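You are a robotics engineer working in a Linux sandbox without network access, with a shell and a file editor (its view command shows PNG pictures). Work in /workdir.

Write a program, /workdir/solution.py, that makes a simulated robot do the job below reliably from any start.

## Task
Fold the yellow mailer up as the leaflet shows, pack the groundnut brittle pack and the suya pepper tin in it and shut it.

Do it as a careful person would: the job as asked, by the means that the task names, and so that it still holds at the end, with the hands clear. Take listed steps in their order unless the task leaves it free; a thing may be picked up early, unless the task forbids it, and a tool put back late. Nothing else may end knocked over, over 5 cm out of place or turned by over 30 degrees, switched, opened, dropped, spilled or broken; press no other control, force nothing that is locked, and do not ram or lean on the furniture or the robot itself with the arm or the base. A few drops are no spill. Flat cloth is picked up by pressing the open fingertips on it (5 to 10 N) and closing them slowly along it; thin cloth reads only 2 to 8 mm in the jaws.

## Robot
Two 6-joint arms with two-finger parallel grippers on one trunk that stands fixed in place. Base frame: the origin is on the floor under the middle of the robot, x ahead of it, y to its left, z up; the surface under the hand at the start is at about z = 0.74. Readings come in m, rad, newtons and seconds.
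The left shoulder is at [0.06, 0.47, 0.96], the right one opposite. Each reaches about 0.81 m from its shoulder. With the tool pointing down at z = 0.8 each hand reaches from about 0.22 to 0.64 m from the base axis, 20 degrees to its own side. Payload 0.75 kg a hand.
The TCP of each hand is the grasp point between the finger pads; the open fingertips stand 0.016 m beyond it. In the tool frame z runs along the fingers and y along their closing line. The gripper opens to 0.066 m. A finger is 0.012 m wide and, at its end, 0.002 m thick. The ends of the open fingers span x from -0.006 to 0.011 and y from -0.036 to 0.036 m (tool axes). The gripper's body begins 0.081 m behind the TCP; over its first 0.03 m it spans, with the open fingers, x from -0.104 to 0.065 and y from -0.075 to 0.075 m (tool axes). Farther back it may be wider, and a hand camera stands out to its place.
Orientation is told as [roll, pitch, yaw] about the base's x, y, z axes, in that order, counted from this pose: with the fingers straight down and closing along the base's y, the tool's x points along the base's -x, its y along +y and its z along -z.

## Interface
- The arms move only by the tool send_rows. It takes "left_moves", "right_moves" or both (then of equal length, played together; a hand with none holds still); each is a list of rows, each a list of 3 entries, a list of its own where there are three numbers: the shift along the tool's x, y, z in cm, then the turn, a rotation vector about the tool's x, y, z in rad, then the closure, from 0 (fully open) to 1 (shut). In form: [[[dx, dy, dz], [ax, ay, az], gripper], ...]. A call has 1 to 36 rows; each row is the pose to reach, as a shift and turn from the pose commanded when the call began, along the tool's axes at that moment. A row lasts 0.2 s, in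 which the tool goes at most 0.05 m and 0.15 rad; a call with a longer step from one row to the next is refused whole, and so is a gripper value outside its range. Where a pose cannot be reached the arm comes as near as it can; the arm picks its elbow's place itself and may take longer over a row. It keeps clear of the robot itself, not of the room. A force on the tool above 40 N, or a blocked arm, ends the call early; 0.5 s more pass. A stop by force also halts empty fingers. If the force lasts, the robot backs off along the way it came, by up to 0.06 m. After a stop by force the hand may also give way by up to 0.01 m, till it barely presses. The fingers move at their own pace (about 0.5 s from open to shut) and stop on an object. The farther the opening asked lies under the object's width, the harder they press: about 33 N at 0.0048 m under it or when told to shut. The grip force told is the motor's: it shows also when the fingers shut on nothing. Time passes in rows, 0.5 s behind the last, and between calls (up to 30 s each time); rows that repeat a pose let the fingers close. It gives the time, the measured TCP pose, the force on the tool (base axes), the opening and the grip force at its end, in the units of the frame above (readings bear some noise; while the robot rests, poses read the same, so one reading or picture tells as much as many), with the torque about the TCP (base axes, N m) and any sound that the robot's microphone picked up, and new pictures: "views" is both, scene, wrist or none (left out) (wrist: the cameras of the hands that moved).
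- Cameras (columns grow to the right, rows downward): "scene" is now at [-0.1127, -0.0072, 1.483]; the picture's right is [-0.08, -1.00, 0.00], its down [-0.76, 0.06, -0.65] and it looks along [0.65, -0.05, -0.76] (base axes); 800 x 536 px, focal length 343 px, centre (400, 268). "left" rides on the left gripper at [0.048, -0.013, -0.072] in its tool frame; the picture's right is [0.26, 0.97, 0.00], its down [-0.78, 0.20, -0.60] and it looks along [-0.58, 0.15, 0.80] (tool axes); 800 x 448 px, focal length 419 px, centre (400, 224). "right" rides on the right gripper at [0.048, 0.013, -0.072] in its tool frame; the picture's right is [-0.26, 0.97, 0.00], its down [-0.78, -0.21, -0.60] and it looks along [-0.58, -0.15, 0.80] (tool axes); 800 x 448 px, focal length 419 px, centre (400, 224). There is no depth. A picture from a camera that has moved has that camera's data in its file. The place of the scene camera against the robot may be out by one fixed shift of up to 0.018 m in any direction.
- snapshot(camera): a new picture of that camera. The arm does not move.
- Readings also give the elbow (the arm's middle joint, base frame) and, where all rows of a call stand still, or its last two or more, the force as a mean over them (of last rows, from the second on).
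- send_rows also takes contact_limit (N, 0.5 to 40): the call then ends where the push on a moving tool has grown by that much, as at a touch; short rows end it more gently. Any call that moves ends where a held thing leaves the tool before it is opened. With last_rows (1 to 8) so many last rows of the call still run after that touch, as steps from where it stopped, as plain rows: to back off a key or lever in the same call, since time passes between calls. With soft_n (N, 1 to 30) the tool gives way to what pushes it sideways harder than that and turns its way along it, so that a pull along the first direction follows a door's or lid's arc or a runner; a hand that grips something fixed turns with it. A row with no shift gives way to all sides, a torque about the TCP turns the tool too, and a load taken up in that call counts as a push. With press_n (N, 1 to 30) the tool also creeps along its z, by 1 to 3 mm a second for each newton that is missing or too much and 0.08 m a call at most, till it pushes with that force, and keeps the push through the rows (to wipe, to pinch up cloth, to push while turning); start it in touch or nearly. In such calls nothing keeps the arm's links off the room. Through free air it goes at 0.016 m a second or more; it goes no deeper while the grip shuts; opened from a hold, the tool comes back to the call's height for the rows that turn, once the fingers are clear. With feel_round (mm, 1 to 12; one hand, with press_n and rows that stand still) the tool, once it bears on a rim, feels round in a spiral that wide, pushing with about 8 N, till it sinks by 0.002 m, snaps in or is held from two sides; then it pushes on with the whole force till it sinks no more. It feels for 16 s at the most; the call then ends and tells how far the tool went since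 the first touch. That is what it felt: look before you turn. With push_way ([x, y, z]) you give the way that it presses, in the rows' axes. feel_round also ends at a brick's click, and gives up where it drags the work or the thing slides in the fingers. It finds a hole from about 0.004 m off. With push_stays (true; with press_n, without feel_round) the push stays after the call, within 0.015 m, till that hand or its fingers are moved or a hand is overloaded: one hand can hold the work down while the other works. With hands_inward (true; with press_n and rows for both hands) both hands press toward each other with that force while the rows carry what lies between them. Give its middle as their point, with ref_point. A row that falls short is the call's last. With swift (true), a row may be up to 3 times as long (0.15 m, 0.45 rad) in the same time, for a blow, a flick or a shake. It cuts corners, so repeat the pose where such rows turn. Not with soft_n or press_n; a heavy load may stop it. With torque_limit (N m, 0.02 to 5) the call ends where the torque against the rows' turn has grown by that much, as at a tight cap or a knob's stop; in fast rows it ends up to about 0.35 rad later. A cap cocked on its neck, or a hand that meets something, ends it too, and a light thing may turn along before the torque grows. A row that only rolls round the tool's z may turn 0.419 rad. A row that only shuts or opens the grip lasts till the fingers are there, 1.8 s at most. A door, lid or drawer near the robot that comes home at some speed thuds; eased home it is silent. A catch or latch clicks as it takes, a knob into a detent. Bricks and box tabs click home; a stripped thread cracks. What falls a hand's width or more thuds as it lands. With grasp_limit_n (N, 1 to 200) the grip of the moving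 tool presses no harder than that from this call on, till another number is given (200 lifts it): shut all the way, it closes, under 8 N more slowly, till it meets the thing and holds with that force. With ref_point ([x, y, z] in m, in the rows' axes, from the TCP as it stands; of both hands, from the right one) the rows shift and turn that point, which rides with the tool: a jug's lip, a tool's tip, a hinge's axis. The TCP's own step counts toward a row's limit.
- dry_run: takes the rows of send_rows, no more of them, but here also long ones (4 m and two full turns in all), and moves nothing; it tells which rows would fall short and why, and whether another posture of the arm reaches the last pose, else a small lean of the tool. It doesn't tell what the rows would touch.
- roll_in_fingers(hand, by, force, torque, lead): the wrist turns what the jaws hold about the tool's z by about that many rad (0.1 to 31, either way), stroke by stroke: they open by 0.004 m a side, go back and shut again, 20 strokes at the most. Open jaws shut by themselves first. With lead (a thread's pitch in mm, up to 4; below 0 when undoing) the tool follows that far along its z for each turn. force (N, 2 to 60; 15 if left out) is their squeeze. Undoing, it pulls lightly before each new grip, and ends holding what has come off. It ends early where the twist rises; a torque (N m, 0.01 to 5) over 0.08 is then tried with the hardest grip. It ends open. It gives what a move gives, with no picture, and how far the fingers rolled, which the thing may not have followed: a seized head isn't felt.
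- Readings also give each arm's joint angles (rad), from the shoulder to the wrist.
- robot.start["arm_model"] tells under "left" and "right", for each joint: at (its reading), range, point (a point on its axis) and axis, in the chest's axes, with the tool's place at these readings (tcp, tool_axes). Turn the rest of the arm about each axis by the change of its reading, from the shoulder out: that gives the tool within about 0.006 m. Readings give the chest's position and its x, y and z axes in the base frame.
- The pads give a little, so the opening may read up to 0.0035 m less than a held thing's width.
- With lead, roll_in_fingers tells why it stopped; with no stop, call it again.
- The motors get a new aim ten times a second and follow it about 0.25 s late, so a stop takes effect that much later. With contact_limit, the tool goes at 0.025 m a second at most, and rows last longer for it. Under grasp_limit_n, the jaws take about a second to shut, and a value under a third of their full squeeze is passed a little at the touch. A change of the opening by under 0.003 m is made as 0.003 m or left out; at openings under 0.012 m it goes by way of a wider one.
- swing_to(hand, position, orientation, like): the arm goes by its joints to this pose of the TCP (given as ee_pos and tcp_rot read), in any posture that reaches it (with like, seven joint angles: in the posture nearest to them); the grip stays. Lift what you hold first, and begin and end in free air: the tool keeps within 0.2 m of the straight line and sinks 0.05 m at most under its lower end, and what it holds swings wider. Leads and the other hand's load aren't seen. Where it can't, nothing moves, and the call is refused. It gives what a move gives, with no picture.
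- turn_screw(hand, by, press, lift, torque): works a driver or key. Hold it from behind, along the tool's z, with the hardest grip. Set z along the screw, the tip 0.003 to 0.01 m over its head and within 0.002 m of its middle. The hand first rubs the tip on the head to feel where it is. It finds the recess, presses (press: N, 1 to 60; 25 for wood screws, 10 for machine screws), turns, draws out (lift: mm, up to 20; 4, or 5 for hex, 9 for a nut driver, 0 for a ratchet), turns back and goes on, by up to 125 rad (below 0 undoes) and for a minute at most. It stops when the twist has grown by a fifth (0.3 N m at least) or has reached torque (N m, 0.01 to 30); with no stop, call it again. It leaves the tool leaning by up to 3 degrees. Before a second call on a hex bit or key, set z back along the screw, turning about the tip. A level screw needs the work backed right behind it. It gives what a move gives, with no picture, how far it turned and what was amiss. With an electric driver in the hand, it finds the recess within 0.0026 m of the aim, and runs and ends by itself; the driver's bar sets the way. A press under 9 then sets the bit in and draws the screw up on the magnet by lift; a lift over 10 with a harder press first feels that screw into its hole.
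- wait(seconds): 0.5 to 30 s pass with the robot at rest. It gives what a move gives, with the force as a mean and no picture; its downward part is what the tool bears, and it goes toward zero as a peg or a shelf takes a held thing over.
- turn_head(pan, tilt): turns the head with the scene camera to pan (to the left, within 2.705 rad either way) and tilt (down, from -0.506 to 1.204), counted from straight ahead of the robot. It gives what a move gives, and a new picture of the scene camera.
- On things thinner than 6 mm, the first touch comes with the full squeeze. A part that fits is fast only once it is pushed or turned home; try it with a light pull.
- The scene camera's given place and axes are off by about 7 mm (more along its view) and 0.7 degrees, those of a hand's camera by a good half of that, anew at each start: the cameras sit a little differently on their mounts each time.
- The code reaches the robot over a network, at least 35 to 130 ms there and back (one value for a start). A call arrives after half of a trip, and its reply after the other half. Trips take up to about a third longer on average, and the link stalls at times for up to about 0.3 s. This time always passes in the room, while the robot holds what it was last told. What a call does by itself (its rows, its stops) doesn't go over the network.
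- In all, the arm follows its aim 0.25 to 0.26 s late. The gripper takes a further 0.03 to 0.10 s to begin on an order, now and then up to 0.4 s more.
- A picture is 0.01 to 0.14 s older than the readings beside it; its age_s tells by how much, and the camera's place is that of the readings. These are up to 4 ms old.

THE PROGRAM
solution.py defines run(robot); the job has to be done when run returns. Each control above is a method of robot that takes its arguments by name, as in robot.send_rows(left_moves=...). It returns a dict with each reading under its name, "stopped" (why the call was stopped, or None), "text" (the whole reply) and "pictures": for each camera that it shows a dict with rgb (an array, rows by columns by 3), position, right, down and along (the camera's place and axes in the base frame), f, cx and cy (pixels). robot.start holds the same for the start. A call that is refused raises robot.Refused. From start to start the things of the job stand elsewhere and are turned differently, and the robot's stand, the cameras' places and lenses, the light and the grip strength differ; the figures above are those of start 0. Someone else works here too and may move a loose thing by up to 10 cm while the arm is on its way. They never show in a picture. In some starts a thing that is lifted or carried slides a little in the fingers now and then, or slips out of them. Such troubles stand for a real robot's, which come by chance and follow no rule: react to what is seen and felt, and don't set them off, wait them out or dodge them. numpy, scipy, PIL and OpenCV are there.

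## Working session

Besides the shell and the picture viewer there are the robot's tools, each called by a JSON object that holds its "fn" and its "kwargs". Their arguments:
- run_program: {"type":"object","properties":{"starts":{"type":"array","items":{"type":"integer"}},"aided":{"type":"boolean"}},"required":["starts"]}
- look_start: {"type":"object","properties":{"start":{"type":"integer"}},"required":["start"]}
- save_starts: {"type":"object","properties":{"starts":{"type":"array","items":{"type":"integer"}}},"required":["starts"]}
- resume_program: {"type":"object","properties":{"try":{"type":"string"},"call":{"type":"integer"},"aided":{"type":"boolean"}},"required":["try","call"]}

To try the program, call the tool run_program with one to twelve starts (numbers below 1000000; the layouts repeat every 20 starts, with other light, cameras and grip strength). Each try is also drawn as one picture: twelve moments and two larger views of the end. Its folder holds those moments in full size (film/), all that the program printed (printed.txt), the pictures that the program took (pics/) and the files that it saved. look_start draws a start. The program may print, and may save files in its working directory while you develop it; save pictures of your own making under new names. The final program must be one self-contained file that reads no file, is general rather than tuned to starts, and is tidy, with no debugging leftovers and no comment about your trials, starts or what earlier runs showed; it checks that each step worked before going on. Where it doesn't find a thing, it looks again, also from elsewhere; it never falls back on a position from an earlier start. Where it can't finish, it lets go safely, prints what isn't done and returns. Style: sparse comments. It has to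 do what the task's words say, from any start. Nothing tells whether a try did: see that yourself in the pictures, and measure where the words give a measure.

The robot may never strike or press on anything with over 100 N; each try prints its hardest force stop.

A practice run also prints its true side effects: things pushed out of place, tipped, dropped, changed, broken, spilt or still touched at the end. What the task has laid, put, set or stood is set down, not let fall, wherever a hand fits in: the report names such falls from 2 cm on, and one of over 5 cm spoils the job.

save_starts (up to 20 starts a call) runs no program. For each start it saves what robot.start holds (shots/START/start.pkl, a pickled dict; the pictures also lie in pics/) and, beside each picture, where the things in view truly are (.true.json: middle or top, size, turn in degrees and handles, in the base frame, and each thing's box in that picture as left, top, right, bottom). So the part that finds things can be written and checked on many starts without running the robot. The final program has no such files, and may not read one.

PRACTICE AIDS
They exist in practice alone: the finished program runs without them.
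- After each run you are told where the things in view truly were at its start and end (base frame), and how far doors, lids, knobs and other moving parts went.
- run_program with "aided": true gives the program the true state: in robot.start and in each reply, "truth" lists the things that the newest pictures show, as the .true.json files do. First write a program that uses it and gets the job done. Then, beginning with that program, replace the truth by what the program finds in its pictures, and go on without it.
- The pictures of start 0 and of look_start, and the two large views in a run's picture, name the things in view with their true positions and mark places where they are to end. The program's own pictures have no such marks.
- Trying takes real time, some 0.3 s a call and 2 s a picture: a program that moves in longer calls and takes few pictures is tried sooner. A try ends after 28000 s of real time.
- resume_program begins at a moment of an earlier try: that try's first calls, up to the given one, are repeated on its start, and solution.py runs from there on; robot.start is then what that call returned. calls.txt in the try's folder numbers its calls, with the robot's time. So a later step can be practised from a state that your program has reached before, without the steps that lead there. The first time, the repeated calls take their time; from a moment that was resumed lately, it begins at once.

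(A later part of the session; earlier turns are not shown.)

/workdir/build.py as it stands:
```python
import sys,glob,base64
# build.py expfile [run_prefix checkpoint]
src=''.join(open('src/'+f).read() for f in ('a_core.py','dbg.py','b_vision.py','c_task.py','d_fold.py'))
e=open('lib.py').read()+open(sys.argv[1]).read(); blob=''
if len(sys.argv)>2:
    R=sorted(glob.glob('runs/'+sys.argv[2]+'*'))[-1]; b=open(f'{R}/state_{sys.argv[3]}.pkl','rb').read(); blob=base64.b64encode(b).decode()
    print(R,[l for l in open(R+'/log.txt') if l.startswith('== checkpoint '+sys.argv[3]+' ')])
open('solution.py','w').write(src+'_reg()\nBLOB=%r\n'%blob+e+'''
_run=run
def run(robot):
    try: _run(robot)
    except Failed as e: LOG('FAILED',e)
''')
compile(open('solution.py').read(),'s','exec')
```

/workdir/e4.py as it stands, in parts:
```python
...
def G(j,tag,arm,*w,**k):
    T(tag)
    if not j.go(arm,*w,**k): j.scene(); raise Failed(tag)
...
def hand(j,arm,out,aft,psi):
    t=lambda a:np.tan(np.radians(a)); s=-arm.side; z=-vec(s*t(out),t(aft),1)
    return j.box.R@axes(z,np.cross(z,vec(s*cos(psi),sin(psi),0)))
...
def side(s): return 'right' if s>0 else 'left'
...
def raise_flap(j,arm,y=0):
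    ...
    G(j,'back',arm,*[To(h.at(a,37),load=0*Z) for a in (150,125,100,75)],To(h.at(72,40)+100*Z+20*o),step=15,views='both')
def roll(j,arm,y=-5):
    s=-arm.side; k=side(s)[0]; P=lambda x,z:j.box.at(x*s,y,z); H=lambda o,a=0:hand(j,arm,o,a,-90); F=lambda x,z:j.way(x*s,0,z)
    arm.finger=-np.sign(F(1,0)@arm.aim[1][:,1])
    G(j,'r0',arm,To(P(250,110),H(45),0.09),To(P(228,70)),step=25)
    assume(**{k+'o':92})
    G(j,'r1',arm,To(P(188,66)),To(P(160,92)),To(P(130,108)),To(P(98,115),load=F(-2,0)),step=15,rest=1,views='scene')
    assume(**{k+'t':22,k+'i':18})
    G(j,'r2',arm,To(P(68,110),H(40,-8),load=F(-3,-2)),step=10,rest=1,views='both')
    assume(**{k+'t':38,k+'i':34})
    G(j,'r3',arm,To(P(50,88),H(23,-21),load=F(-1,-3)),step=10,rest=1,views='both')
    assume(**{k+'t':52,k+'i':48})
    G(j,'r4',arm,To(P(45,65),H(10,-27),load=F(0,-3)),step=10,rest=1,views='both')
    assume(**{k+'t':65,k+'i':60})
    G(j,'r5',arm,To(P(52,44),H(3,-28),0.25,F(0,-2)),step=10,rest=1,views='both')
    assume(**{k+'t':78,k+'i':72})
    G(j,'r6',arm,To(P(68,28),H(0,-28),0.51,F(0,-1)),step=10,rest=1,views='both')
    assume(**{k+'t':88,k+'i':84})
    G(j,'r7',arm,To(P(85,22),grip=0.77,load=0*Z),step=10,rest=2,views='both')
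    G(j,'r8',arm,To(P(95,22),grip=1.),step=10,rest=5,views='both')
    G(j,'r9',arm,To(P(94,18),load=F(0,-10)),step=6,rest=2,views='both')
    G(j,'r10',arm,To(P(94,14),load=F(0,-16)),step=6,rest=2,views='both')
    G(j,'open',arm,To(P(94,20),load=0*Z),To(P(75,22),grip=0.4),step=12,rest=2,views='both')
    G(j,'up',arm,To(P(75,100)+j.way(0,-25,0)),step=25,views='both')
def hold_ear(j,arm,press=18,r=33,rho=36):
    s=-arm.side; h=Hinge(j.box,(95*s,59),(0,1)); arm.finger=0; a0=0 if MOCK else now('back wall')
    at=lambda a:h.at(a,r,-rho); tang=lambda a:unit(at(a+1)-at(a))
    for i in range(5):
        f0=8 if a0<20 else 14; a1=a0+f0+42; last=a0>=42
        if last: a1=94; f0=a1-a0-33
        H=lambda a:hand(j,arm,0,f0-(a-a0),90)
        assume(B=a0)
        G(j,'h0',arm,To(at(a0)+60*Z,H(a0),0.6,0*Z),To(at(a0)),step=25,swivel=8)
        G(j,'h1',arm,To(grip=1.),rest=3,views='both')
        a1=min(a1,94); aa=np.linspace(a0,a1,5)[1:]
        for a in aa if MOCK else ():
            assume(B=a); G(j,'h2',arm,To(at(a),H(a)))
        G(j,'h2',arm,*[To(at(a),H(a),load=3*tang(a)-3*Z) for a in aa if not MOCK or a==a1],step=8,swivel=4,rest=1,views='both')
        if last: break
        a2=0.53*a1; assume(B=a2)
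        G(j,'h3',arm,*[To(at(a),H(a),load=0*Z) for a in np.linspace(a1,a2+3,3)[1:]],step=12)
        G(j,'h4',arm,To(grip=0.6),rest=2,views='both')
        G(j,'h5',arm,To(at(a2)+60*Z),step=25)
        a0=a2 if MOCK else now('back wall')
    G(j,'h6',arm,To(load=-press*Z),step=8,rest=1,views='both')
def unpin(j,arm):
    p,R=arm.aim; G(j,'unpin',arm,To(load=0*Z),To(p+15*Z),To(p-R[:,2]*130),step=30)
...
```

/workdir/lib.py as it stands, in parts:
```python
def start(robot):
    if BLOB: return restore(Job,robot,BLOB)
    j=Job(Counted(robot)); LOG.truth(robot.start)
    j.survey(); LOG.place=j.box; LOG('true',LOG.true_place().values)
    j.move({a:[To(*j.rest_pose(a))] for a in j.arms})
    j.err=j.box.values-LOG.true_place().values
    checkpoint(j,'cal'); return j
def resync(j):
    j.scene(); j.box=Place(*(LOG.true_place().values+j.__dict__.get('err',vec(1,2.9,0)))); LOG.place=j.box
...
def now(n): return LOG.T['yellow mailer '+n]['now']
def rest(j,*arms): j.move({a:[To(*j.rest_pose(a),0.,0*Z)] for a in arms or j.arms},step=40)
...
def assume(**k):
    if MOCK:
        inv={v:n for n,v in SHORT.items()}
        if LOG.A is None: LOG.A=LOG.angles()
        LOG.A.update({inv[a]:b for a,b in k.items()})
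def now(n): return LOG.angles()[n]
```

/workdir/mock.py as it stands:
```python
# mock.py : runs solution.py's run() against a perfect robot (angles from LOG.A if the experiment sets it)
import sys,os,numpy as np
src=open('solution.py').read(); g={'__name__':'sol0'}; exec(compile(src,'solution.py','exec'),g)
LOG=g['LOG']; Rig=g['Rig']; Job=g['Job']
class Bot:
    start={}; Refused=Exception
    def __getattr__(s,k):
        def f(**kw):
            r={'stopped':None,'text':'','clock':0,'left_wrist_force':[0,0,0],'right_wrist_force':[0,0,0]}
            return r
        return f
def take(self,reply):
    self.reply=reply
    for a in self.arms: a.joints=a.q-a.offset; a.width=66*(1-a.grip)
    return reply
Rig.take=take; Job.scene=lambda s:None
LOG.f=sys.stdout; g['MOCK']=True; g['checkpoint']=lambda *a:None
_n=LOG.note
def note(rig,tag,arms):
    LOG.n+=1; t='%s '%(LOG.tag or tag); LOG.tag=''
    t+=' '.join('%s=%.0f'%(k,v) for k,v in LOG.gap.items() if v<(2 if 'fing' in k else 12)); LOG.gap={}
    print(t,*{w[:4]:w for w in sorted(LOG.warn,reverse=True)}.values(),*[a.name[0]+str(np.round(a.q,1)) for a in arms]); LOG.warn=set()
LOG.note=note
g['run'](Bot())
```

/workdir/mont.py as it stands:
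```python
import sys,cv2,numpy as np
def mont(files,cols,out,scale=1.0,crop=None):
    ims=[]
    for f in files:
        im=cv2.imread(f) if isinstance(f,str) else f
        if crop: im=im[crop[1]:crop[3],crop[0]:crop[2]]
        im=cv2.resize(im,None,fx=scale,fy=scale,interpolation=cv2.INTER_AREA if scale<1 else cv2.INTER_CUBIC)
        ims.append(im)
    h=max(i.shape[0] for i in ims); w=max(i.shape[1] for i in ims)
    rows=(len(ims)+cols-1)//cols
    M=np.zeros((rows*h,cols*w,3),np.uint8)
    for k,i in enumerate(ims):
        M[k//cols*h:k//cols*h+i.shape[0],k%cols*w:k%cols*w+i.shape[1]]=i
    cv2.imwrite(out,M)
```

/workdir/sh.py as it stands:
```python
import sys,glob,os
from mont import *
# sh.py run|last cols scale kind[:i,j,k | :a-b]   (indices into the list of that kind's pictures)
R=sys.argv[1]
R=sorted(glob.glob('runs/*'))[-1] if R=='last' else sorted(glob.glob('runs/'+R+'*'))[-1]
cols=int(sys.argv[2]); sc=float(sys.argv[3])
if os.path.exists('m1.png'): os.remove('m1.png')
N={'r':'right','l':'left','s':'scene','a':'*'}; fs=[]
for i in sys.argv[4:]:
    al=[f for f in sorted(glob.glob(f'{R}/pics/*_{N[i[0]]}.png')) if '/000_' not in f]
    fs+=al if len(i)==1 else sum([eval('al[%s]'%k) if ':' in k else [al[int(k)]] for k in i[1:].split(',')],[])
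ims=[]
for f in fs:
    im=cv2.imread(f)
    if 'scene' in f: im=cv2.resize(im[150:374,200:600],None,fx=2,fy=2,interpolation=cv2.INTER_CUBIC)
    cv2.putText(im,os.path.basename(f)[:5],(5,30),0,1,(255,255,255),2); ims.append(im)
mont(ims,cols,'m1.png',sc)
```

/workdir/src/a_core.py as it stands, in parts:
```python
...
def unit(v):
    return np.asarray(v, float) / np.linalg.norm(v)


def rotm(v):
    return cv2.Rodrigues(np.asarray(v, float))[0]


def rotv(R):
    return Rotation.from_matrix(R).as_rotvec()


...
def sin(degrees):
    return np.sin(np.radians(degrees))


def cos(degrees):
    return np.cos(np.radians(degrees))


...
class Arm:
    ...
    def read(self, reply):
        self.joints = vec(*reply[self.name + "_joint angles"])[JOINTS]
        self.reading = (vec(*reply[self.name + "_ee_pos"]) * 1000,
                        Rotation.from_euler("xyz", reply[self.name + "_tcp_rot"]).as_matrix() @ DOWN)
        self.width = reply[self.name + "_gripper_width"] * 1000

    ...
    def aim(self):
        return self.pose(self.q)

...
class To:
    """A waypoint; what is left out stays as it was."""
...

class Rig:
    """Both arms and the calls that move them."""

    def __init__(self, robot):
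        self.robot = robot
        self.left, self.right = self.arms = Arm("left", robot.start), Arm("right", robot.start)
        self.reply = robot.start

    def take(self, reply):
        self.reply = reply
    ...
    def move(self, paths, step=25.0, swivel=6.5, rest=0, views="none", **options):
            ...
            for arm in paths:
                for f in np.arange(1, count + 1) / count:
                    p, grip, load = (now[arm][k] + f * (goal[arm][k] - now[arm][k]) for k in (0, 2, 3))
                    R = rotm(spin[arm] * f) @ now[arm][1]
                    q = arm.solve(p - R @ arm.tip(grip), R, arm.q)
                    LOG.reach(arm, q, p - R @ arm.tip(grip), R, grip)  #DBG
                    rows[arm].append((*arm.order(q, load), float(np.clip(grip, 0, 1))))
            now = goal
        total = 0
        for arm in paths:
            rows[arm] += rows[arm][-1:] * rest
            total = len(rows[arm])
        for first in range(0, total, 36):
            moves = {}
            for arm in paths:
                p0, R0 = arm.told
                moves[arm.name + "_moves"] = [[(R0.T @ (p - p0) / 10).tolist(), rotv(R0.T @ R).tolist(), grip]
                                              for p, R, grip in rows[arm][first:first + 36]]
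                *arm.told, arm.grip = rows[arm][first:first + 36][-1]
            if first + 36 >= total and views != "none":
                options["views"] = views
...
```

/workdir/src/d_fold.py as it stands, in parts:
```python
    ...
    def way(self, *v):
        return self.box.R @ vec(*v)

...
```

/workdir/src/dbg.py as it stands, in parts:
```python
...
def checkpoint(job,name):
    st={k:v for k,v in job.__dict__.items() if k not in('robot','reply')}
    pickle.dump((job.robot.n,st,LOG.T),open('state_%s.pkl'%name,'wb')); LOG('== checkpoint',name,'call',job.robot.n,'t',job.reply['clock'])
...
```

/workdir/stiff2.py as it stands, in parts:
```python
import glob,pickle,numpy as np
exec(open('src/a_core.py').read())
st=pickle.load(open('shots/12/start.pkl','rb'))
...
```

```bash
cd /workdir; python3 - <<'E'
s=open('src/a_core.py').read()
old=s[s.index("        total = 0\n"):s.index("        for first in range(0, total, 36):")]
new='''        rows = within_limits({arm: [(*arm.told, arm.grip)] + rows[arm] + rows[arm][-1:] * rest for arm in paths})
        total = min(map(len, rows.values()))
'''
s=s.replace(old,new)
s=s.replace('''class Rig:
''','''def within_limits(rows):
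    """Splits the steps that are too long for one row. Each arm's list begins with the pose that it has now."""
    out = {arm: [] for arm in rows}
    for i in range(1, min(map(len, rows.values()))):
        steps = {arm: (r[i][0] - r[i - 1][0], rotv(r[i][1] @ r[i - 1][1].T), r[i][2] - r[i - 1][2]) for arm, r in rows.items()}
        count = 1 + int(max(max(np.linalg.norm(shift) / 49.5, np.linalg.norm(spin) / 0.149) for shift, spin, _ in steps.values()))
        for arm, (shift, spin, closing) in steps.items():
            p, R, grip = rows[arm][i - 1]
            out[arm] += [(p + f * shift, rotm(f * spin) @ R, float(np.clip(grip + f * closing, 0, 1)))
                         for f in np.arange(1, count + 1) / count]
    return out


class Rig:
''')
open('src/a_core.py','w').write(s)
s=open('p1.py').read()
s=s.replace("f0=8 if a0<20 else 14; a1=a0+f0+42; last=a0>=42\n        if last: a1=94; f0=a1-a0-33","f0=14; a1=a0+f0+42; last=a0>=33\n        if last: a1=94; f0=min(a1-a0-33,18)")
s=s.replace("a2=0.53*a1; assume(B=a2)","a2=0.53*a1-8; assume(B=a2)")
open('p1.py','w').write(s)
E
cat p1.py > e4.py; cat >> e4.py <<'E'
def run(robot):
    j=start(robot); L,R=j.arms
    hold_ear(j,L); unpin(j,R); rest(j,R); resync(j); checkpoint(j,'held')
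    raise_flap(j,R); checkpoint(j,'flap')
    roll(j,R); checkpoint(j,'roll')
E
python3 build.py e4.py 037 pinned; python3 mock.py | grep -v '^h[1345]' | head -40
```

```text
runs/037_start12 ['== checkpoint pinned call 84 t 237.4\n']
h0  l[ 0.7  1.2  0.5  0.1  1.6 -2.5]
h2 l:fing/lbe=0 l[ 0.8  0.9  1.1 -0.   1.2 -2.4]
h2 l:fing/lbe=0 l[ 0.9  0.7  1.4 -0.2  0.9 -2.2]
h2 l:fing/lbe=0 l[ 1.   0.6  1.6 -0.6  0.7 -1.8]
h2 l:fing/lbe=0 l[ 1.1  0.6  1.7 -1.2  0.7 -1.2]
h2 l:fing/lbe=0 l[ 1.1  0.6  1.7 -1.2  0.7 -1.2]
h0  l[ 0.7  1.1  0.7  0.2  1.6 -2.5]
h2 l:fing/lbe=0 l[ 0.8  0.8  1.2 -0.   1.2 -2.4]
h2 l:fing/lbe=0 l[ 0.9  0.7  1.4 -0.2  0.9 -2.2]
h2 l:fing/lbe=0 l[ 1.   0.6  1.6 -0.7  0.7 -1.7]
h2 l:fing/lbe=0 l[ 1.1  0.6  1.8 -1.2  0.7 -1.1]
h2 l:fing/lbe=0 l[ 1.1  0.6  1.8 -1.2  0.7 -1.1]
h0  l[ 0.7  1.1  0.7  0.2  1.6 -2.5]
h2 l:fing/lbe=0 l[ 0.8  0.8  1.2  0.   1.2 -2.4]
h2 l:fing/lbe=0 l[ 0.9  0.7  1.5 -0.2  0.9 -2.2]
h2 l:fing/lbe=0 l[ 1.   0.6  1.7 -0.7  0.7 -1.7]
h2 l:fing/lbe=0 l:fing/lfe=0 l[ 1.1  0.7  1.8 -1.2  0.7 -1.1]
h2 l:fing/lfe=0 l:fing/lbe=0 l[ 1.1  0.7  1.8 -1.2  0.7 -1.1]
h6 l:fing/lfe=0 l:fing/lbe=0 l[ 1.1  0.7  1.8 -1.2  0.7 -1.1]
unpin r:cam/lid=3 r:rail/rfe=4 r:cam/rw=3 hands=1 r[ 1.   0.3  2.  -0.5  0.5 -1.6]
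move  r[ 0.5 -0.1  2.1 -0.   1.2 -0.3]
pre  r[0.6 0.5 2.  0.3 0.6 0.5]
in  r[0.7 0.5 2.  0.3 0.5 0.5]
curl  r[0.6 0.3 2.  0.7 0.6 0.1]
s1 r:fing/ri=0 r[ 0.7  0.3  1.9  1.1  0.6 -0.1]
s2  r[ 0.3  0.2  2.3  1.2  0.8 -0.7]
r0  r[ 0.2  0.4  2.3  1.4  0.8 -1. ]
r1  r[ 0.6  0.4  2.1  1.4  0.6 -0.5]
r2  r[ 0.7  0.4  2.1  1.3  0.4 -0.3]
r3  r[ 0.9  0.4  2.  -0.3  0.3  1.3]
r4 r:hous/tuck=4 r[ 1.1  0.5  1.8 -0.7  0.6  1.7]
r5 r:hous/tuck=7 r[ 1.1  0.6  1.8 -0.7  0.7  1.7]
r6 r:hous/tuck=11 r[ 1.1  0.6  1.7 -0.7  0.7  1.7]
r7 r:fing/ro=1 r:fing/ri=0 r[ 1.1  0.6  1.8 -0.7  0.7  1.7]
r8 r:fing/ro=0 r:fing/ri=0 r:fing/rfe=0 r:fing/rt=0 r[ 1.1  0.6  1.8 -0.7  0.7  1.7]
r9 r:fing/rfe=0 r:fing/ro=0 r:fing/rt=0 r:fing/ri=0 r[ 1.1  0.6  1.8 -0.8  0.7  1.7]
r10 r:cam/F=10 r:fing/rfe=0 r:fing/ro=0 r:fing/rt=0 r:fing/ri=0 r[ 1.1  0.6  1.8 -0.8  0.7  1.7]
open r:cam/F=11 r:fing/rfe=0 r:fing/ro=0 r:fing/rt=0 r:fing/ri=0 r[ 1.1  0.6  1.8 -0.7  0.7  1.7]
up  r[ 1.1  0.4  1.8 -0.6  0.8  1.6]
```

{"fn": "resume_program", "kwargs": {"try": "runs/037_start12", "call": 84, "aided": true}}

```text
start 12: the program ran to its end; ended at 318 s after 37 calls; force stops 1, the hardest at 41 N; side effects: parcel left front ear is still touched; parcel left back ear is still touched; parcel right inner is still touched; picture: runs/039_start12/film.png
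truly, at the start (base frame, m): yellow mailer middle [0.306, 0.016, 0.741], turned -81.0 degrees; groundnut brittle pack middle [0.485, -0.273, 0.749], turned -5.0 degrees; yellow mailer inside top [0.309, 0.016, 0.743], turned -81.0 degrees; suya pepper tin middle [0.513, 0.244, 0.749], turned 33.0 degrees; yellow mailer left back ear middle [0.375, 0.15, 0.741], turned to 0.0 degrees (shut 90.0, open 0.0); yellow mailer left lid wing middle [0.467, 0.155, 0.741], turned to 0.0 degrees (shut 90.0, open 0.0); yellow mailer right outer wall middle [0.327, -0.113, 0.741], turned to -0.0 degrees (shut 90.0, open 0.0); yellow mailer left outer wall middle [0.284, 0.145, 0.741], turned to -0.0 degrees (shut 90.0, open 0.0); yellow mailer right wall top middle [0.333, -0.149, 0.741], turned to 0.0 degrees (shut 90.0, open 0.0); yellow mailer back wall middle [0.396, 0.031, 0.741], turned to -0.0 degrees (shut 90.0, open 0.0); yellow mailer left wall top middle [0.278, 0.18, 0.741], turned to 0.0 degrees (shut 90.0, open 0.0); yellow mailer right inner wall middle [0.339, -0.184, 0.741], turned to 0.0 degrees (shut 90.0, open 0.0); yellow mailer right back ear middle [0.414, -0.089, 0.741], turned to 0.0 degrees (shut 90.0, open 0.0); yellow mailer lid middle [0.485, 0.045, 0.741], turned to -0.0 degrees (shut 90.0, open 0.0); yellow mailer left inner wall middle [0.273, 0.215, 0.741], turned to 0.0 degrees (shut 90.0, open 0.0); yellow mailer right front ear middle [0.236, -0.119, 0.741], turned to -0.0 degrees (shut 90.0, open 0.0)
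truly, at the end (base frame, m): yellow mailer middle [0.37, 0.022, 0.741], turned -94.0 degrees; groundnut brittle pack middle [0.485, -0.273, 0.749], turned -5.0 degrees; yellow mailer inside top [0.374, 0.022, 0.743], turned -94.0 degrees; suya pepper tin middle [0.513, 0.244, 0.749], turned 33.0 degrees; yellow mailer left back ear middle [0.408, 0.112, 0.772], turned to 96.5 degrees (shut 90.0, open 0.0); yellow mailer right wall top middle [0.363, -0.073, 0.81], turned to 20.5 degrees (shut 90.0, open 0.0); yellow mailer left front ear middle [0.34, 0.114, 0.775], turned to 100.7 degrees (shut 90.0, open 0.0); yellow mailer left outer wall middle [0.379, 0.153, 0.744], turned to 3.6 degrees (shut 90.0, open 0.0); yellow mailer right inner wall middle [0.364, -0.059, 0.842], turned to 2.2 degrees (shut 90.0, open 0.0); yellow mailer right outer wall middle [0.363, -0.075, 0.774], turned to 91.1 degrees (shut 90.0, open 0.0); yellow mailer right lid wing middle [0.432, -0.094, 0.863], turned to 2.5 degrees (shut 90.0, open 0.0); yellow mailer right front ear middle [0.327, -0.066, 0.775], turned to 98.4 degrees (shut 90.0, open 0.0); yellow mailer left wall top middle [0.381, 0.188, 0.746], turned to 0.1 degrees (shut 90.0, open 0.0); yellow mailer back wall middle [0.428, 0.018, 0.774], turned to 91.8 degrees (shut 90.0, open 0.0); yellow mailer left lid wing middle [0.448, 0.128, 0.863], turned to 1.1 degrees (shut 90.0, open 0.0); yellow mailer left inner wall middle [0.384, 0.223, 0.748], turned to -0.0 degrees (shut 90.0, open 0.0)
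truly, parts that move: yellow mailer left back ear turns from 90 (shut) to 0 (open) degrees: 0 at the start, 0 to 97.5 on the way, 96.5 at the end; yellow mailer left lid wing turns from 90 (shut) to 0 (open) degrees: 0 at the start, 0 to 1.2 on the way, 1.1 at the end; yellow mailer right outer wall turns from 90 (shut) to 0 (open) degrees: -0 at the start, -0 to 91.6 on the way, 91.1 at the end; yellow mailer left outer wall turns from 90 (shut) to 0 (open) degrees: -0 at the start, -0 to 16.2 on the way, 3.6 at the end; yellow mailer right wall top turns from 90 (shut) to 0 (open) degrees: 0 at the start, -13.8 to 23.2 on the way, 20.5 at the end; yellow mailer back wall turns from 90 (shut) to 0 (open) degrees: -0 at the start, -0 to 92.3 on the way, 91.8 at the end; yellow mailer left wall top turns from 90 (shut) to 0 (open) degrees: 0 at the start, 0 to 0.1 on the way, 0.1 at the end; yellow mailer right inner wall turns from 90 (shut) to 0 (open) degrees: 0 at the start, -22.6 to 11.4 on the way, 2.2 at the end
```

```bash
cd /workdir; ./lg 039 250
```

```text
85 h0 |L p(-96 91 38) e(-1 -1 0) F(2 3 3) w26   # M(363 -7 741)y-93 t0 F=84 lfe=92 rfe=92 lbe=90 rbe=91 
86 h1 |L p(-93 91 37) e(2 -1 -0) F(3 3 5) w2   # M(363 -7 741)y-93 t0 F=84 lfe=92 rfe=92 lbe=88 rbe=91 
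87 h2 |L p(-96 46 47) e(-1 -2 -2) F(0 3 4) w2   # M(362 -7 741)y-92 t0 F=84 B=55 lfe=92 rfe=92 lbe=89 rbe=91 
88 h3 |L p(-94 72 47) e(1 -2 -1) F(-8 -9 1) w2   # M(362 -7 741)y-92 t0 F=84 B=23 lfe=92 rfe=92 lbe=90 rbe=91 
89 h4 |L p(-94 72 46) e(1 -2 -2) F(-1 -1 -1) w27   # M(362 -7 741)y-92 t0 F=84 B=20 lfe=92 rfe=92 lbe=90 rbe=91 
90 h5 |L p(-95 76 111) e(0 -0 4) F(-0 1 -4) w27   
91 h0 |L p(-96 78 47) e(-1 0 1) F(2 2 3) w27   
92 h1 |L p(-94 77 47) e(1 -1 0) F(-2 -2 5) w2   # M(362 -7 741)y-92 t0 F=84 B=20 lfe=92 rfe=92 lbe=89 rbe=91 
93 h2 |L p(-95 31 41) e(0 -1 -1) F(-2 0 9) w2   # M(361 -6 741)y-92 t0 F=84 B=76 lfe=92 rfe=92 lbe=90 rbe=91 
94 h3 |L p(-95 64 49) e(0 -1 -1) F(-8 -10 2) w2 l:cam/lw=0  # M(362 -6 741)y-92 t0 F=84 B=35 lfe=92 rfe=92 lbe=90 rbe=91 
95 h4 |L p(-94 66 49) e(1 1 -1) F(-5 -7 1) w27   # M(362 -6 741)y-92 t0 F=84 B=30 lfe=92 rfe=92 lbe=90 rbe=91 
96 h5 |L p(-94 68 111) e(1 0 2) F(-1 0 -4) w27   
97 h0 |L p(-97 71 51) e(-2 2 1) F(1 2 2) w27   
98 h1 |L p(-95 70 50) e(-0 1 1) F(2 3 6) w2   # M(362 -6 741)y-92 t0 F=84 B=30 lfe=92 rfe=92 lbe=89 rbe=91 
99 h2 |L p(-94 25 39) e(1 -1 2) F(-3 -1 14) w2   # M(362 -6 741)y-92 t0 F=84 B=86 lfe=92 rfe=92 lbe=90 rbe=91 
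100 h3 |L p(-95 60 51) e(0 -1 1) F(-8 -10 2) w2 l:rail/lid=0 l:wrist/lid=3 l:rail/tuck=2 l:wrist/tuck=0 l:rail/lw=0 l:cam/lw=0 l:wrist/lw=7  # M(362 -6 741)y-92 t0 F=84 B=42 lfe=92 rfe=92 lbe=90 rbe=91 
101 h4 |L p(-95 61 51) e(0 1 1) F(-2 -3 1) w27   # M(362 -6 741)y-92 t0 F=84 B=35 lfe=92 rfe=92 lbe=90 rbe=91 
102 h5 |L p(-94 64 112) e(1 0 1) F(0 -1 -5) w27   
103 h0 |L p(-97 67 50) e(-2 2 0) F(2 2 2) w27   
104 h1 |L p(-95 67 50) e(0 2 -0) F(5 7 6) w2   # M(362 -6 741)y-92 t0 F=84 B=35 lfe=92 rfe=92 lbe=89 rbe=91 
105 h2 |L p(-95 22 33) e(0 1 1) F(1 3 11) w2   # M(362 -6 741)y-92 t0 F=84 B=92 lfe=92 rfe=92 lbe=90 rbe=91 
106 h6 |L p(-94 22 34) e(1 2 2) F(0 2 24) w2   
107 unpin |R p(78 -25 118) e(-1 2 1) F(-6 3 -4) w0 r:cam/lid=6 r:rail/rfe=4 r:cam/rw=7 hands=-0  
108 move |R p(325 -20 189) e(0 -1 -1) F(-2 4 -3) w66   # M(362 -6 742)y-92 t0 F=84 B=92 lfe=92 rfe=92 lbe=90 rbe=91 
109 snap 
== checkpoint held call 109 t 293.7
110 pre |R p(241 -2 8) e(1 -2 -0) F(-2 1 3) w66   
111 in |R p(232 -0 0) e(-0 -0 0) F(9 -5 7) w66   # M(361 -6 741)y-92 t0 F=84 B=92 lfe=92 rfe=92 lbe=90 rbe=91 
112 curl |R p(179 0 71) e(-1 0 -1) F(-3 6 -4) w66   # M(361 -6 742)y-92 t0 F=84 B=92 lfe=92 rfe=92 lbe=90 rbe=91 ro=31 rt=16 ri=11 
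113 s1 |R p(95 11 109) e(10 11 -4) F(13 -4 1) w66   # M(362 -5 758)y-92 t10 F=84 B=92 lfe=92 rfe=92 lbe=90 rbe=91 lo=10 ro=83 rt=-14 ri=-23 
114 s2 |R p(249 2 81) e(-1 2 1) F(-3 5 -5) w66   # M(361 -6 743)y-92 t1 F=84 B=92 lfe=92 rfe=92 lbe=90 rbe=91 ro=83 ri=-6 
== checkpoint flap call 114 t 306.3
115 r0 |R p(228 -5 70) e(0 0 0) F(1 -3 3) w60   # M(361 -5 742)y-92 t0 F=84 B=92 lfe=92 rfe=92 lbe=90 rbe=91 ro=38 ri=-6 
116 r1 |R p(109 6 114) e(11 11 -1) F(13 -3 4) w60   # M(362 -4 757)y-92 t9 F=84 B=92 lfe=92 rfe=92 lbe=90 rbe=91 lo=9 ro=75 rt=-4 ri=-11 
117 r2 |R p(84 15 111) e(16 20 1) F(18 -2 4) w59   # M(364 -1 769)y-92 t16 F=84 B=92 lfe=95 rfe=92 lbe=90 rbe=91 lo=16 ro=80 rt=-12 ri=-16 
118 r3 |R p(75 19 79) e(25 24 -9) F(16 1 0) w59   # M(366 14 750)y-95 t5 F=84 B=92 lfe=100 rfe=97 lbe=94 rbe=109 lo=5 ro=91 rw=2 
119 r4 |R p(74 21 63) e(29 26 -2) F(29 -9 19) w57 r:rail/ri=6 r:cam/ri=4  # M(367 20 741)y-94 t0 F=84 B=92 lfe=102 rfe=105 lbe=98 rbe=139 lo=4 ro=92 rt=20 rw=2 
120 r5 |R p(76 24 64) e(0 0 0) F(-2 1 4) w53 STOP stopped in row 4 (right hand): the force on the tool passed its limit at 41 N (the readings are from after the stop); the commanded pose is now the measured oner:rail/ri=0  # M(370 22 741)y-94 t0 F=84
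121 snap # M(370 22 741)y-94 t0 F=84 B=92 lfe=101 rfe=99 lbe=96 rbe=127 lo=4 ro=91 rt=21 ri=2 rw=2 
FAILED r5
```

```bash
cd /workdir; ls runs/039_start12/pics | tail -22 | tr '\n' ' '; python3 sh.py last 3 0.62 s-10:-1
```

```text
154_scene.json 154_scene.png 156_scene.json 156_scene.png 157_right.json 157_right.png 157_scene.json 157_scene.png 158_right.json 158_right.png 158_scene.json 158_scene.png 159_right.json 159_right.png 159_scene.json 159_scene.png 160_right.json 160_right.png 160_scene.json 160_scene.png 161_scene.json 161_scene.png 
```

View /workdir/m1.png

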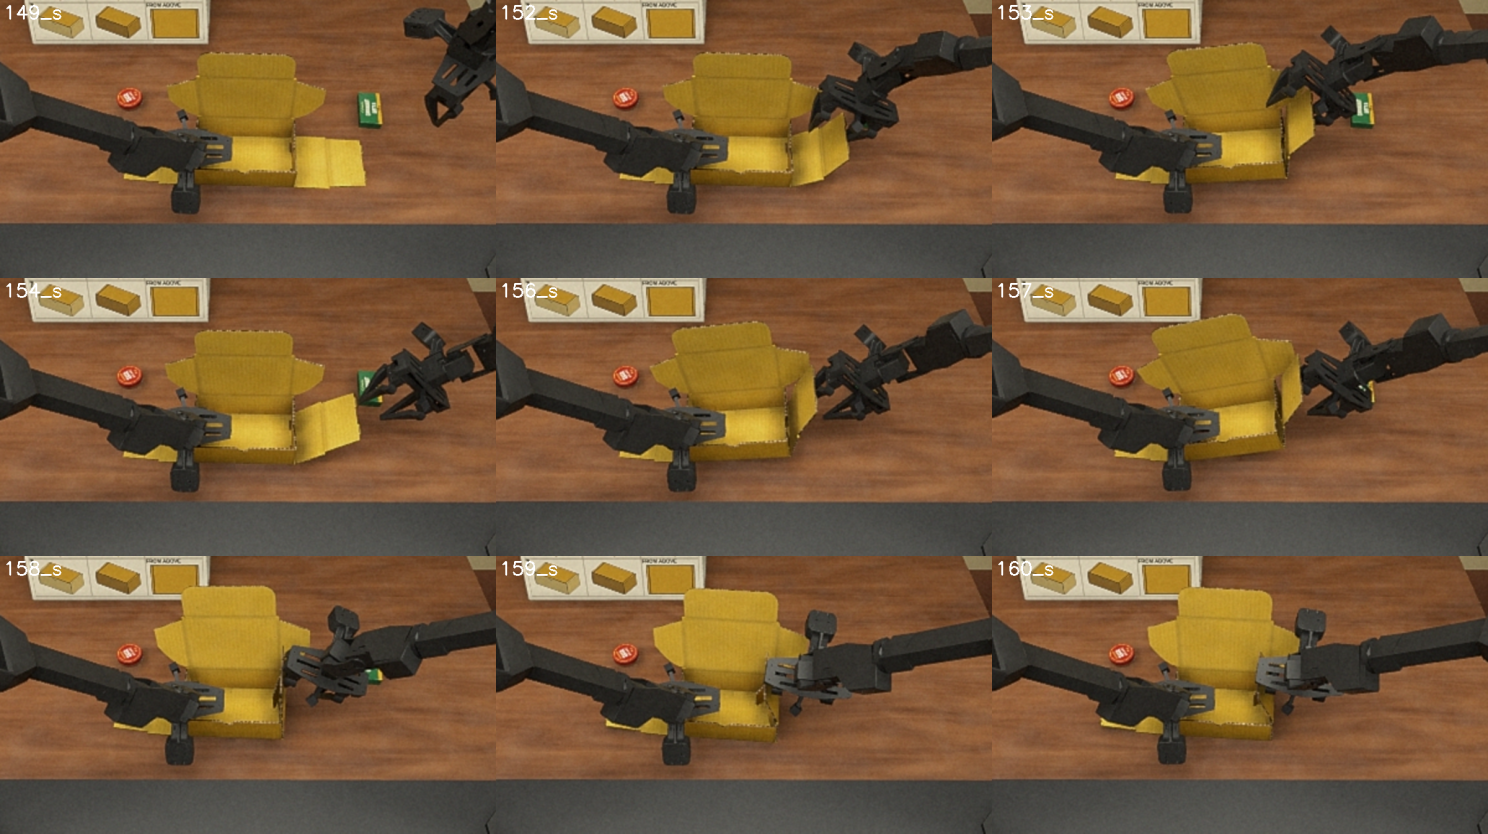

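```bash
cd /workdir
cat >> p1.py <<'E'
def lid_back(j,arm,top=32,r=158):
    s=-arm.side; arm.finger=0; R=hand(j,arm,15,-42,90)
    at=lambda f,off=1.5:j.box.at(30*s,57+r*sin(f)-off*cos(f),66+r*cos(f)+off*sin(f))
    G(j,'b0',arm,To(at(0,40)+j.way(60*s,0,0),R,1.,0*Z),To(at(0,25)),step=30)
    G(j,'b1',arm,*[To(at(f),load=2.5*unit(at(f+1)-at(f))) for f in np.linspace(0,top,4)],step=12,rest=2,views='scene')
    G(j,'b2',arm,To(at(10),load=0*Z),To(at(0,35)),To(at(0,40)+j.way(120*s,0,0)),step=25,views='scene')
E
cat p1.py > e4.py; cat >> e4.py <<'E'
def run(robot):
    j=start(robot); L,R=j.arms
    lid_back(j,R); rest(j,R); resync(j); checkpoint(j,'lid')
    raise_flap(j,R); checkpoint(j,'flap')
    roll(j,R); checkpoint(j,'roll')
E
python3 build.py e4.py 039 held; python3 mock.py | head -5
```

```text
runs/039_start12 ['== checkpoint held call 109 t 293.7\n']
b0  r[ 1.1  0.3  1.6 -0.8  0.8 -1.5]
b1 r:rail/tuck=11 r[ 0.9  0.5  1.3 -0.7  0.8 -1.7]
b2  r[ 1.   0.   2.1 -0.9  0.7 -1.4]
move  r[ 0.5 -0.1  2.1 -0.   1.2 -0.3]
pre  r[0.6 0.5 2.  0.3 0.6 0.5]
```

{"fn": "resume_program", "kwargs": {"try": "runs/039_start12", "call": 109, "aided": true}}

```text
start 12: the program ran to its end; ended at 349 s after 23 calls; force stops 0; side effects: parcel left back ear is still touched; picture: runs/040_start12/film.png
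truly, at the start (base frame, m): yellow mailer middle [0.306, 0.016, 0.741], turned -81.0 degrees; groundnut brittle pack middle [0.485, -0.273, 0.749], turned -5.0 degrees; yellow mailer inside top [0.309, 0.016, 0.743], turned -81.0 degrees; suya pepper tin middle [0.513, 0.244, 0.749], turned 33.0 degrees; yellow mailer left back ear middle [0.375, 0.15, 0.741], turned to 0.0 degrees (shut 90.0, open 0.0); yellow mailer left lid wing middle [0.467, 0.155, 0.741], turned to 0.0 degrees (shut 90.0, open 0.0); yellow mailer right outer wall middle [0.327, -0.113, 0.741], turned to -0.0 degrees (shut 90.0, open 0.0); yellow mailer left outer wall middle [0.284, 0.145, 0.741], turned to -0.0 degrees (shut 90.0, open 0.0); yellow mailer right wall top middle [0.333, -0.149, 0.741], turned to 0.0 degrees (shut 90.0, open 0.0); yellow mailer back wall middle [0.396, 0.031, 0.741], turned to -0.0 degrees (shut 90.0, open 0.0); yellow mailer left wall top middle [0.278, 0.18, 0.741], turned to 0.0 degrees (shut 90.0, open 0.0); yellow mailer right inner wall middle [0.339, -0.184, 0.741], turned to 0.0 degrees (shut 90.0, open 0.0); yellow mailer right back ear middle [0.414, -0.089, 0.741], turned to 0.0 degrees (shut 90.0, open 0.0); yellow mailer lid middle [0.485, 0.045, 0.741], turned to -0.0 degrees (shut 90.0, open 0.0); yellow mailer left inner wall middle [0.273, 0.215, 0.741], turned to 0.0 degrees (shut 90.0, open 0.0); yellow mailer right front ear middle [0.236, -0.119, 0.741], turned to -0.0 degrees (shut 90.0, open 0.0)
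truly, at the end (base frame, m): yellow mailer middle [0.361, -0.005, 0.741], turned -92.0 degrees; groundnut brittle pack middle [0.485, -0.273, 0.749], turned -5.0 degrees; yellow mailer inside top [0.365, -0.005, 0.743], turned -92.0 degrees; suya pepper tin middle [0.513, 0.244, 0.749], turned 33.0 degrees; yellow mailer left back ear middle [0.397, 0.089, 0.772], turned to 89.9 degrees (shut 90.0, open 0.0); yellow mailer left outer wall middle [0.366, 0.126, 0.742], turned to 0.2 degrees (shut 90.0, open 0.0); yellow mailer right wall top middle [0.358, -0.103, 0.809], turned to 44.7 degrees (shut 90.0, open 0.0); yellow mailer right inner wall middle [0.359, -0.081, 0.787], turned to 98.4 degrees (shut 90.0, open 0.0); yellow mailer left wall top middle [0.367, 0.162, 0.742], turned to 0.1 degrees (shut 90.0, open 0.0); yellow mailer right outer wall middle [0.358, -0.104, 0.774], turned to 88.0 degrees (shut 90.0, open 0.0); yellow mailer left lid wing middle [0.435, 0.104, 0.863], turned to 1.2 degrees (shut 90.0, open 0.0); yellow mailer back wall middle [0.42, -0.007, 0.774], turned to 91.5 degrees (shut 90.0, open 0.0); yellow mailer right lid wing middle [0.429, -0.119, 0.863], turned to -1.4 degrees (shut 90.0, open 0.0); yellow mailer left inner wall middle [0.369, 0.197, 0.742], turned to -0.0 degrees (shut 90.0, open 0.0); yellow mailer front wall middle [0.299, -0.003, 0.774], turned to 83.6 degrees (shut 90.0, open 0.0); yellow mailer lid middle [0.432, -0.008, 0.862], turned to -14.8 degrees (shut 90.0, open 0.0)
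truly, parts that move: yellow mailer left back ear turns from 90 (shut) to 0 (open) degrees: 0 at the start, 0 to 90.4 on the way, 89.9 at the end; yellow mailer left lid wing turns from 90 (shut) to 0 (open) degrees: 0 at the start, 0 to 1.2 on the way, 1.2 at the end; yellow mailer right outer wall turns from 90 (shut) to 0 (open) degrees: -0 at the start, -0 to 90.6 on the way, 88 at the end; yellow mailer left outer wall turns from 90 (shut) to 0 (open) degrees: -0 at the start, -0 to 0.2 on the way, 0.2 at the end; yellow mailer right wall top turns from 90 (shut) to 0 (open) degrees: 0 at the start, 0 to 59.9 on the way, 44.7 at the end; yellow mailer back wall turns from 90 (shut) to 0 (open) degrees: -0 at the start, -0 to 92.3 on the way, 91.5 at the end; yellow mailer left wall top turns from 90 (shut) to 0 (open) degrees: 0 at the start, 0 to 0.1 on the way, 0.1 at the end; yellow mailer right inner wall turns from 90 (shut) to 0 (open) degrees: 0 at the start, 0 to 126.2 on the way, 98.4 at the end
```

```bash
cd /workdir; ./lg "" 230
```

```text
110 b0 |R p(31 33 223) e(1 1 -1) F(8 -2 -1) w0   # M(362 -6 742)y-92 t0 F=84 B=92 lfe=92 rfe=92 lbe=90 rbe=91 
111 b1 |R p(30 141 200) e(0 1 -1) F(7 -6 1) w0   # M(362 -6 741)y-92 t0 F=84 B=92 lid=-35 tuck=-4 lfe=92 rfe=92 lbe=90 rbe=91 
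112 b2 |R p(150 17 226) e(0 0 2) F(-6 2 -1) w0   # M(362 -6 742)y-92 t0 F=84 B=92 lid=-15 lfe=92 rfe=92 lbe=90 rbe=91 
113 move |R p(326 -22 192) e(1 1 2) F(-4 6 -2) w66   # M(361 -6 742)y-92 t0 F=84 B=92 lid=-15 lfe=92 rfe=92 lbe=90 rbe=91 
114 snap 
== checkpoint lid call 114 t 310.6
115 pre |R p(241 1 9) e(1 1 1) F(-1 1 3) w66   
116 in |R p(232 -0 -0) e(-1 -0 -0) F(10 -4 5) w66   # M(361 -6 741)y-92 t0 F=84 B=92 lid=-15 lfe=92 rfe=92 lbe=90 rbe=91 
117 curl |R p(178 0 72) e(-2 0 0) F(-4 5 -4) w66   # M(361 -6 742)y-92 t0 F=84 B=92 lid=-15 lfe=92 rfe=92 lbe=90 rbe=91 ro=28 rt=19 ri=14 
118 s1 |R p(80 -2 115) e(-5 -2 2) F(5 -4 2) w66   # M(361 -6 742)y-92 t0 F=84 B=92 lid=-15 lfe=92 rfe=92 lbe=90 rbe=91 ro=88 rt=14 ri=11 
119 s2 |R p(249 1 81) e(-1 1 1) F(-3 5 -4) w66   # M(361 -6 742)y-92 t0 F=84 B=92 lid=-15 lfe=92 rfe=92 lbe=90 rbe=91 ro=41 rt=7 ri=5 
== checkpoint flap call 119 t 323.2
120 r0 |R p(228 -5 72) e(0 -0 2) F(2 -4 3) w60   
121 r1 |R p(96 -7 115) e(-2 -2 0) F(5 -4 3) w60   # M(361 -6 742)y-92 t0 F=84 B=92 lid=-15 lfe=92 rfe=92 lbe=90 rbe=91 ro=85 rt=10 ri=7 
122 r2 |R p(67 -7 109) e(-1 -2 -1) F(5 -2 -1) w60   # M(361 -6 742)y-92 t0 F=84 B=92 lid=-15 lfe=92 rfe=92 lbe=90 rbe=91 ro=90 rt=21 ri=17 rw=-2 
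123 r3 |R p(51 -6 85) e(1 -1 -3) F(6 -3 3) w60   # M(361 -6 741)y-92 t0 F=84 B=92 lid=-15 lfe=92 rfe=92 lbe=90 rbe=91 ro=90 rt=25 ri=52 rw=-2 
124 r4 |R p(44 -5 65) e(-1 0 0) F(6 -4 6) w60   # M(361 -6 741)y-92 t0 F=84 B=92 lid=-15 lfe=92 rfe=92 lbe=90 rbe=91 ro=90 rt=25 ri=76 
125 r5 |R p(50 -5 44) e(-2 -0 0) F(5 -2 4) w50   # M(361 -6 741)y-92 t0 F=84 B=92 lid=-15 lfe=92 rfe=92 lbe=90 rbe=91 ro=91 rt=24 ri=100 
126 r6 |R p(67 -2 30) e(-1 3 2) F(2 -1 4) w33   # M(362 -5 741)y-92 t0 F=84 B=92 lid=-15 lfe=92 rfe=92 lbe=90 rbe=91 ro=90 rt=24 ri=125 
127 r7 |R p(82 -2 24) e(-3 3 2) F(-6 2 1) w16   # M(362 -5 741)y-92 t0 F=84 B=91 lid=-15 lfe=92 rfe=90 lbe=90 rbe=91 ro=90 rt=44 ri=126 
128 r8 |R p(93 -2 24) e(-2 3 2) F(-7 5 -7) w8   # M(362 -5 742)y-92 t0 F=84 B=91 lid=-15 lfe=92 rfe=90 lbe=90 rbe=91 ro=90 rt=57 ri=122 
129 r9 |R p(94 -2 24) e(-0 3 6) F(10 -6 22) w8   # M(361 -5 741)y-92 t0 F=84 B=91 lid=-15 lfe=92 rfe=90 lbe=90 rbe=91 ro=90 rt=59 ri=121 
130 r10 |R p(93 -1 23) e(-1 4 9) F(15 -9 32) w8   # M(362 -5 741)y-92 t0 F=84 B=91 lid=-15 lfe=92 rfe=90 lbe=90 rbe=91 ro=90 rt=60 ri=120 
131 open |R p(74 -5 22) e(-1 0 0) F(-7 4 -4) w39   # M(361 -5 741)y-92 t0 F=84 B=91 lid=-15 lfe=92 rfe=90 lbe=90 rbe=91 ro=90 rt=49 ri=113 
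132 up |R p(75 -30 101) e(-0 -0 1) F(-3 2 -4) w39   # M(361 -5 741)y-92 t0 F=84 B=92 lid=-15 lfe=92 rfe=90 lbe=90 rbe=91 ro=88 rt=45 ri=98 
== checkpoint roll call 132 t 348.6
```

```bash
cd /workdir
python3 - <<'E'
s=open('p1.py').read()
a=s.index("def roll(j,arm"); b=s.index("def hold_ear")
s=s[:a]+'''def roll(j,arm,y=-5):
    s=-arm.side; k=side(s)[0]; P=lambda x,z:j.box.at(x*s,y,z); H=lambda o,a=0:hand(j,arm,o,a,-90); F=lambda x,z:j.way(x*s,0,z)
    arm.finger=-np.sign(F(1,0)@arm.aim[1][:,1])
    G(j,'r0',arm,To(P(250,110),H(45),0.09),To(P(228,70)),step=25)
    assume(**{k+'o':92})
    G(j,'r1',arm,To(P(178,60)),To(P(150,72)),To(P(125,82)),To(P(100,85),load=F(-3,0)),step=15,rest=1,views='scene')
    assume(**{k+'t':22,k+'i':18})
    G(j,'r2',arm,To(P(88,85),load=F(-7,-2)),step=10,rest=1,views='scene')
    G(j,'r2',arm,To(P(76,81),H(40,-8),load=F(-6,-5)),step=10,rest=1,views='scene')
    assume(**{k+'t':70,k+'i':20})
    G(j,'r3',arm,To(P(64,70),H(23,-21),load=F(-1,-5)),step=10,rest=1,views='both')
    assume(**{k+'t':90,k+'i':20})
    G(j,'r4',arm,To(P(57,55),H(10,-27),load=F(0,-4)),step=10,rest=1,views='both')
    assume(**{k+'t':90,k+'i':40})
    G(j,'r5',arm,To(P(58,40),H(3,-28),0.25,F(0,-2)),step=10,rest=1,views='both')
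    assume(**{k+'t':90,k+'i':60})
    G(j,'r6',arm,To(P(68,28),H(0,-28),0.51,F(0,-1)),step=10,rest=1,views='both')
    assume(**{k+'t':88,k+'i':84})
    G(j,'r7',arm,To(P(85,22),grip=0.77,load=0*Z),step=10,rest=2,views='both')
    G(j,'r8',arm,To(P(95,22),grip=1.),step=10,rest=5,views='both')
    G(j,'open',arm,To(P(75,22),grip=0.4),step=12,rest=2,views='both')
    G(j,'up',arm,To(P(75,100)+j.way(0,-25,0)),step=25,views='both')
'''+s[b:]
open('p1.py','w').write(s)
E
cat p1.py > e4.py; cat >> e4.py <<'E'
def run(robot):
    j=start(robot); L,R=j.arms
    roll(j,R); checkpoint(j,'roll')
E
python3 build.py e4.py 040 flap; python3 mock.py | head -15
```

```text
runs/040_start12 ['== checkpoint flap call 119 t 323.2\n']
r0  r[ 0.2  0.4  2.3  1.4  0.8 -1. ]
r1  r[ 0.6  0.4  2.1  1.5  0.6 -0.7]
r2  r[ 0.6  0.5  2.1  1.5  0.6 -0.6]
r2 r:fing/ri=0 r[ 0.7  0.4  2.1  1.5  0.4 -0.6]
r3  r[ 0.9  0.4  2.  -0.3  0.2  1.3]
r4  r[ 1.   0.5  1.9 -0.7  0.5  1.7]
r5  r[ 1.1  0.6  1.8 -0.7  0.7  1.7]
r6  r[ 1.1  0.6  1.7 -0.7  0.7  1.7]
r7 r:fing/ro=1 r:fing/ri=0 r[ 1.1  0.6  1.8 -0.7  0.7  1.7]
r8 r:fing/ro=0 r:fing/ri=0 r:fing/rfe=0 r:fing/rt=0 r[ 1.1  0.6  1.8 -0.8  0.7  1.7]
open r:fing/ri=0 r[ 1.1  0.6  1.8 -0.8  0.7  1.7]
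up  r[ 1.1  0.4  1.8 -0.6  0.8  1.6]
```

{"fn": "resume_program", "kwargs": {"try": "runs/040_start12", "call": 119, "aided": true}}

```text
start 12: the program ran to its end; ended at 339 s after 10 calls; force stops 0; side effects: parcel left back ear is still touched; parcel right side is still touched; parcel right inner is still touched; picture: runs/041_start12/film.png
truly, at the start (base frame, m): yellow mailer middle [0.306, 0.016, 0.741], turned -81.0 degrees; groundnut brittle pack middle [0.485, -0.273, 0.749], turned -5.0 degrees; yellow mailer inside top [0.309, 0.016, 0.743], turned -81.0 degrees; suya pepper tin middle [0.513, 0.244, 0.749], turned 33.0 degrees; yellow mailer left back ear middle [0.375, 0.15, 0.741], turned to 0.0 degrees (shut 90.0, open 0.0); yellow mailer left lid wing middle [0.467, 0.155, 0.741], turned to 0.0 degrees (shut 90.0, open 0.0); yellow mailer right outer wall middle [0.327, -0.113, 0.741], turned to -0.0 degrees (shut 90.0, open 0.0); yellow mailer left outer wall middle [0.284, 0.145, 0.741], turned to -0.0 degrees (shut 90.0, open 0.0); yellow mailer right wall top middle [0.333, -0.149, 0.741], turned to 0.0 degrees (shut 90.0, open 0.0); yellow mailer back wall middle [0.396, 0.031, 0.741], turned to -0.0 degrees (shut 90.0, open 0.0); yellow mailer left wall top middle [0.278, 0.18, 0.741], turned to 0.0 degrees (shut 90.0, open 0.0); yellow mailer right inner wall middle [0.339, -0.184, 0.741], turned to 0.0 degrees (shut 90.0, open 0.0); yellow mailer right back ear middle [0.414, -0.089, 0.741], turned to 0.0 degrees (shut 90.0, open 0.0); yellow mailer lid middle [0.485, 0.045, 0.741], turned to -0.0 degrees (shut 90.0, open 0.0); yellow mailer left inner wall middle [0.273, 0.215, 0.741], turned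 to 0.0 degrees (shut 90.0, open 0.0); yellow mailer right front ear middle [0.236, -0.119, 0.741], turned to -0.0 degrees (shut 90.0, open 0.0)
truly, at the end (base frame, m): yellow mailer middle [0.362, -0.005, 0.742], turned -92.0 degrees; groundnut brittle pack middle [0.485, -0.273, 0.749], turned -5.0 degrees; yellow mailer inside top [0.366, -0.005, 0.743], turned -92.0 degrees; suya pepper tin middle [0.513, 0.244, 0.749], turned 33.0 degrees; yellow mailer right inner wall middle [0.359, -0.094, 0.778], turned to 110.8 degrees (shut 90.0, open 0.0); yellow mailer right outer wall middle [0.359, -0.103, 0.774], turned to 89.8 degrees (shut 90.0, open 0.0); yellow mailer left back ear middle [0.397, 0.089, 0.772], turned to 89.8 degrees (shut 90.0, open 0.0); yellow mailer right front ear middle [0.323, -0.099, 0.775], turned to 89.5 degrees (shut 90.0, open 0.0); yellow mailer right wall top middle [0.359, -0.1, 0.808], turned to 63.0 degrees (shut 90.0, open 0.0); yellow mailer left front ear middle [0.329, 0.09, 0.775], turned to 91.8 degrees (shut 90.0, open 0.0); yellow mailer left outer wall middle [0.366, 0.126, 0.742], turned to 0.2 degrees (shut 90.0, open 0.0); yellow mailer left wall top middle [0.367, 0.162, 0.742], turned to 0.1 degrees (shut 90.0, open 0.0); yellow mailer left lid wing middle [0.436, 0.104, 0.863], turned to 1.2 degrees (shut 90.0, open 0.0); yellow mailer back wall middle [0.42, -0.007, 0.774], turned to 91.3 degrees (shut 90.0, open 0.0); yellow mailer front wall middle [0.299, -0.003, 0.774], turned to 83.5 degrees (shut 90.0, open 0.0); yellow mailer left inner wall middle [0.369, 0.197, 0.742], turned to -0.0 degrees (shut 90.0, open 0.0)
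truly, parts that move: yellow mailer left back ear turns from 90 (shut) to 0 (open) degrees: 0 at the start, 0 to 90 on the way, 89.8 at the end; yellow mailer left lid wing turns from 90 (shut) to 0 (open) degrees: 0 at the start, 0 to 1.2 on the way, 1.2 at the end; yellow mailer right outer wall turns from 90 (shut) to 0 (open) degrees: -0 at the start, -0 to 90.6 on the way, 89.8 at the end; yellow mailer left outer wall turns from 90 (shut) to 0 (open) degrees: -0 at the start, -0 to 0.3 on the way, 0.2 at the end; yellow mailer right wall top turns from 90 (shut) to 0 (open) degrees: 0 at the start, 0 to 63.9 on the way, 63 at the end; yellow mailer back wall turns from 90 (shut) to 0 (open) degrees: -0 at the start, -0 to 92.3 on the way, 91.3 at the end; yellow mailer left wall top turns from 90 (shut) to 0 (open) degrees: 0 at the start, 0 to 0.1 on the way, 0.1 at the end; yellow mailer right inner wall turns from 90 (shut) to 0 (open) degrees: 0 at the start, 0 to 110.8 on the way, 110.8 at the end
```

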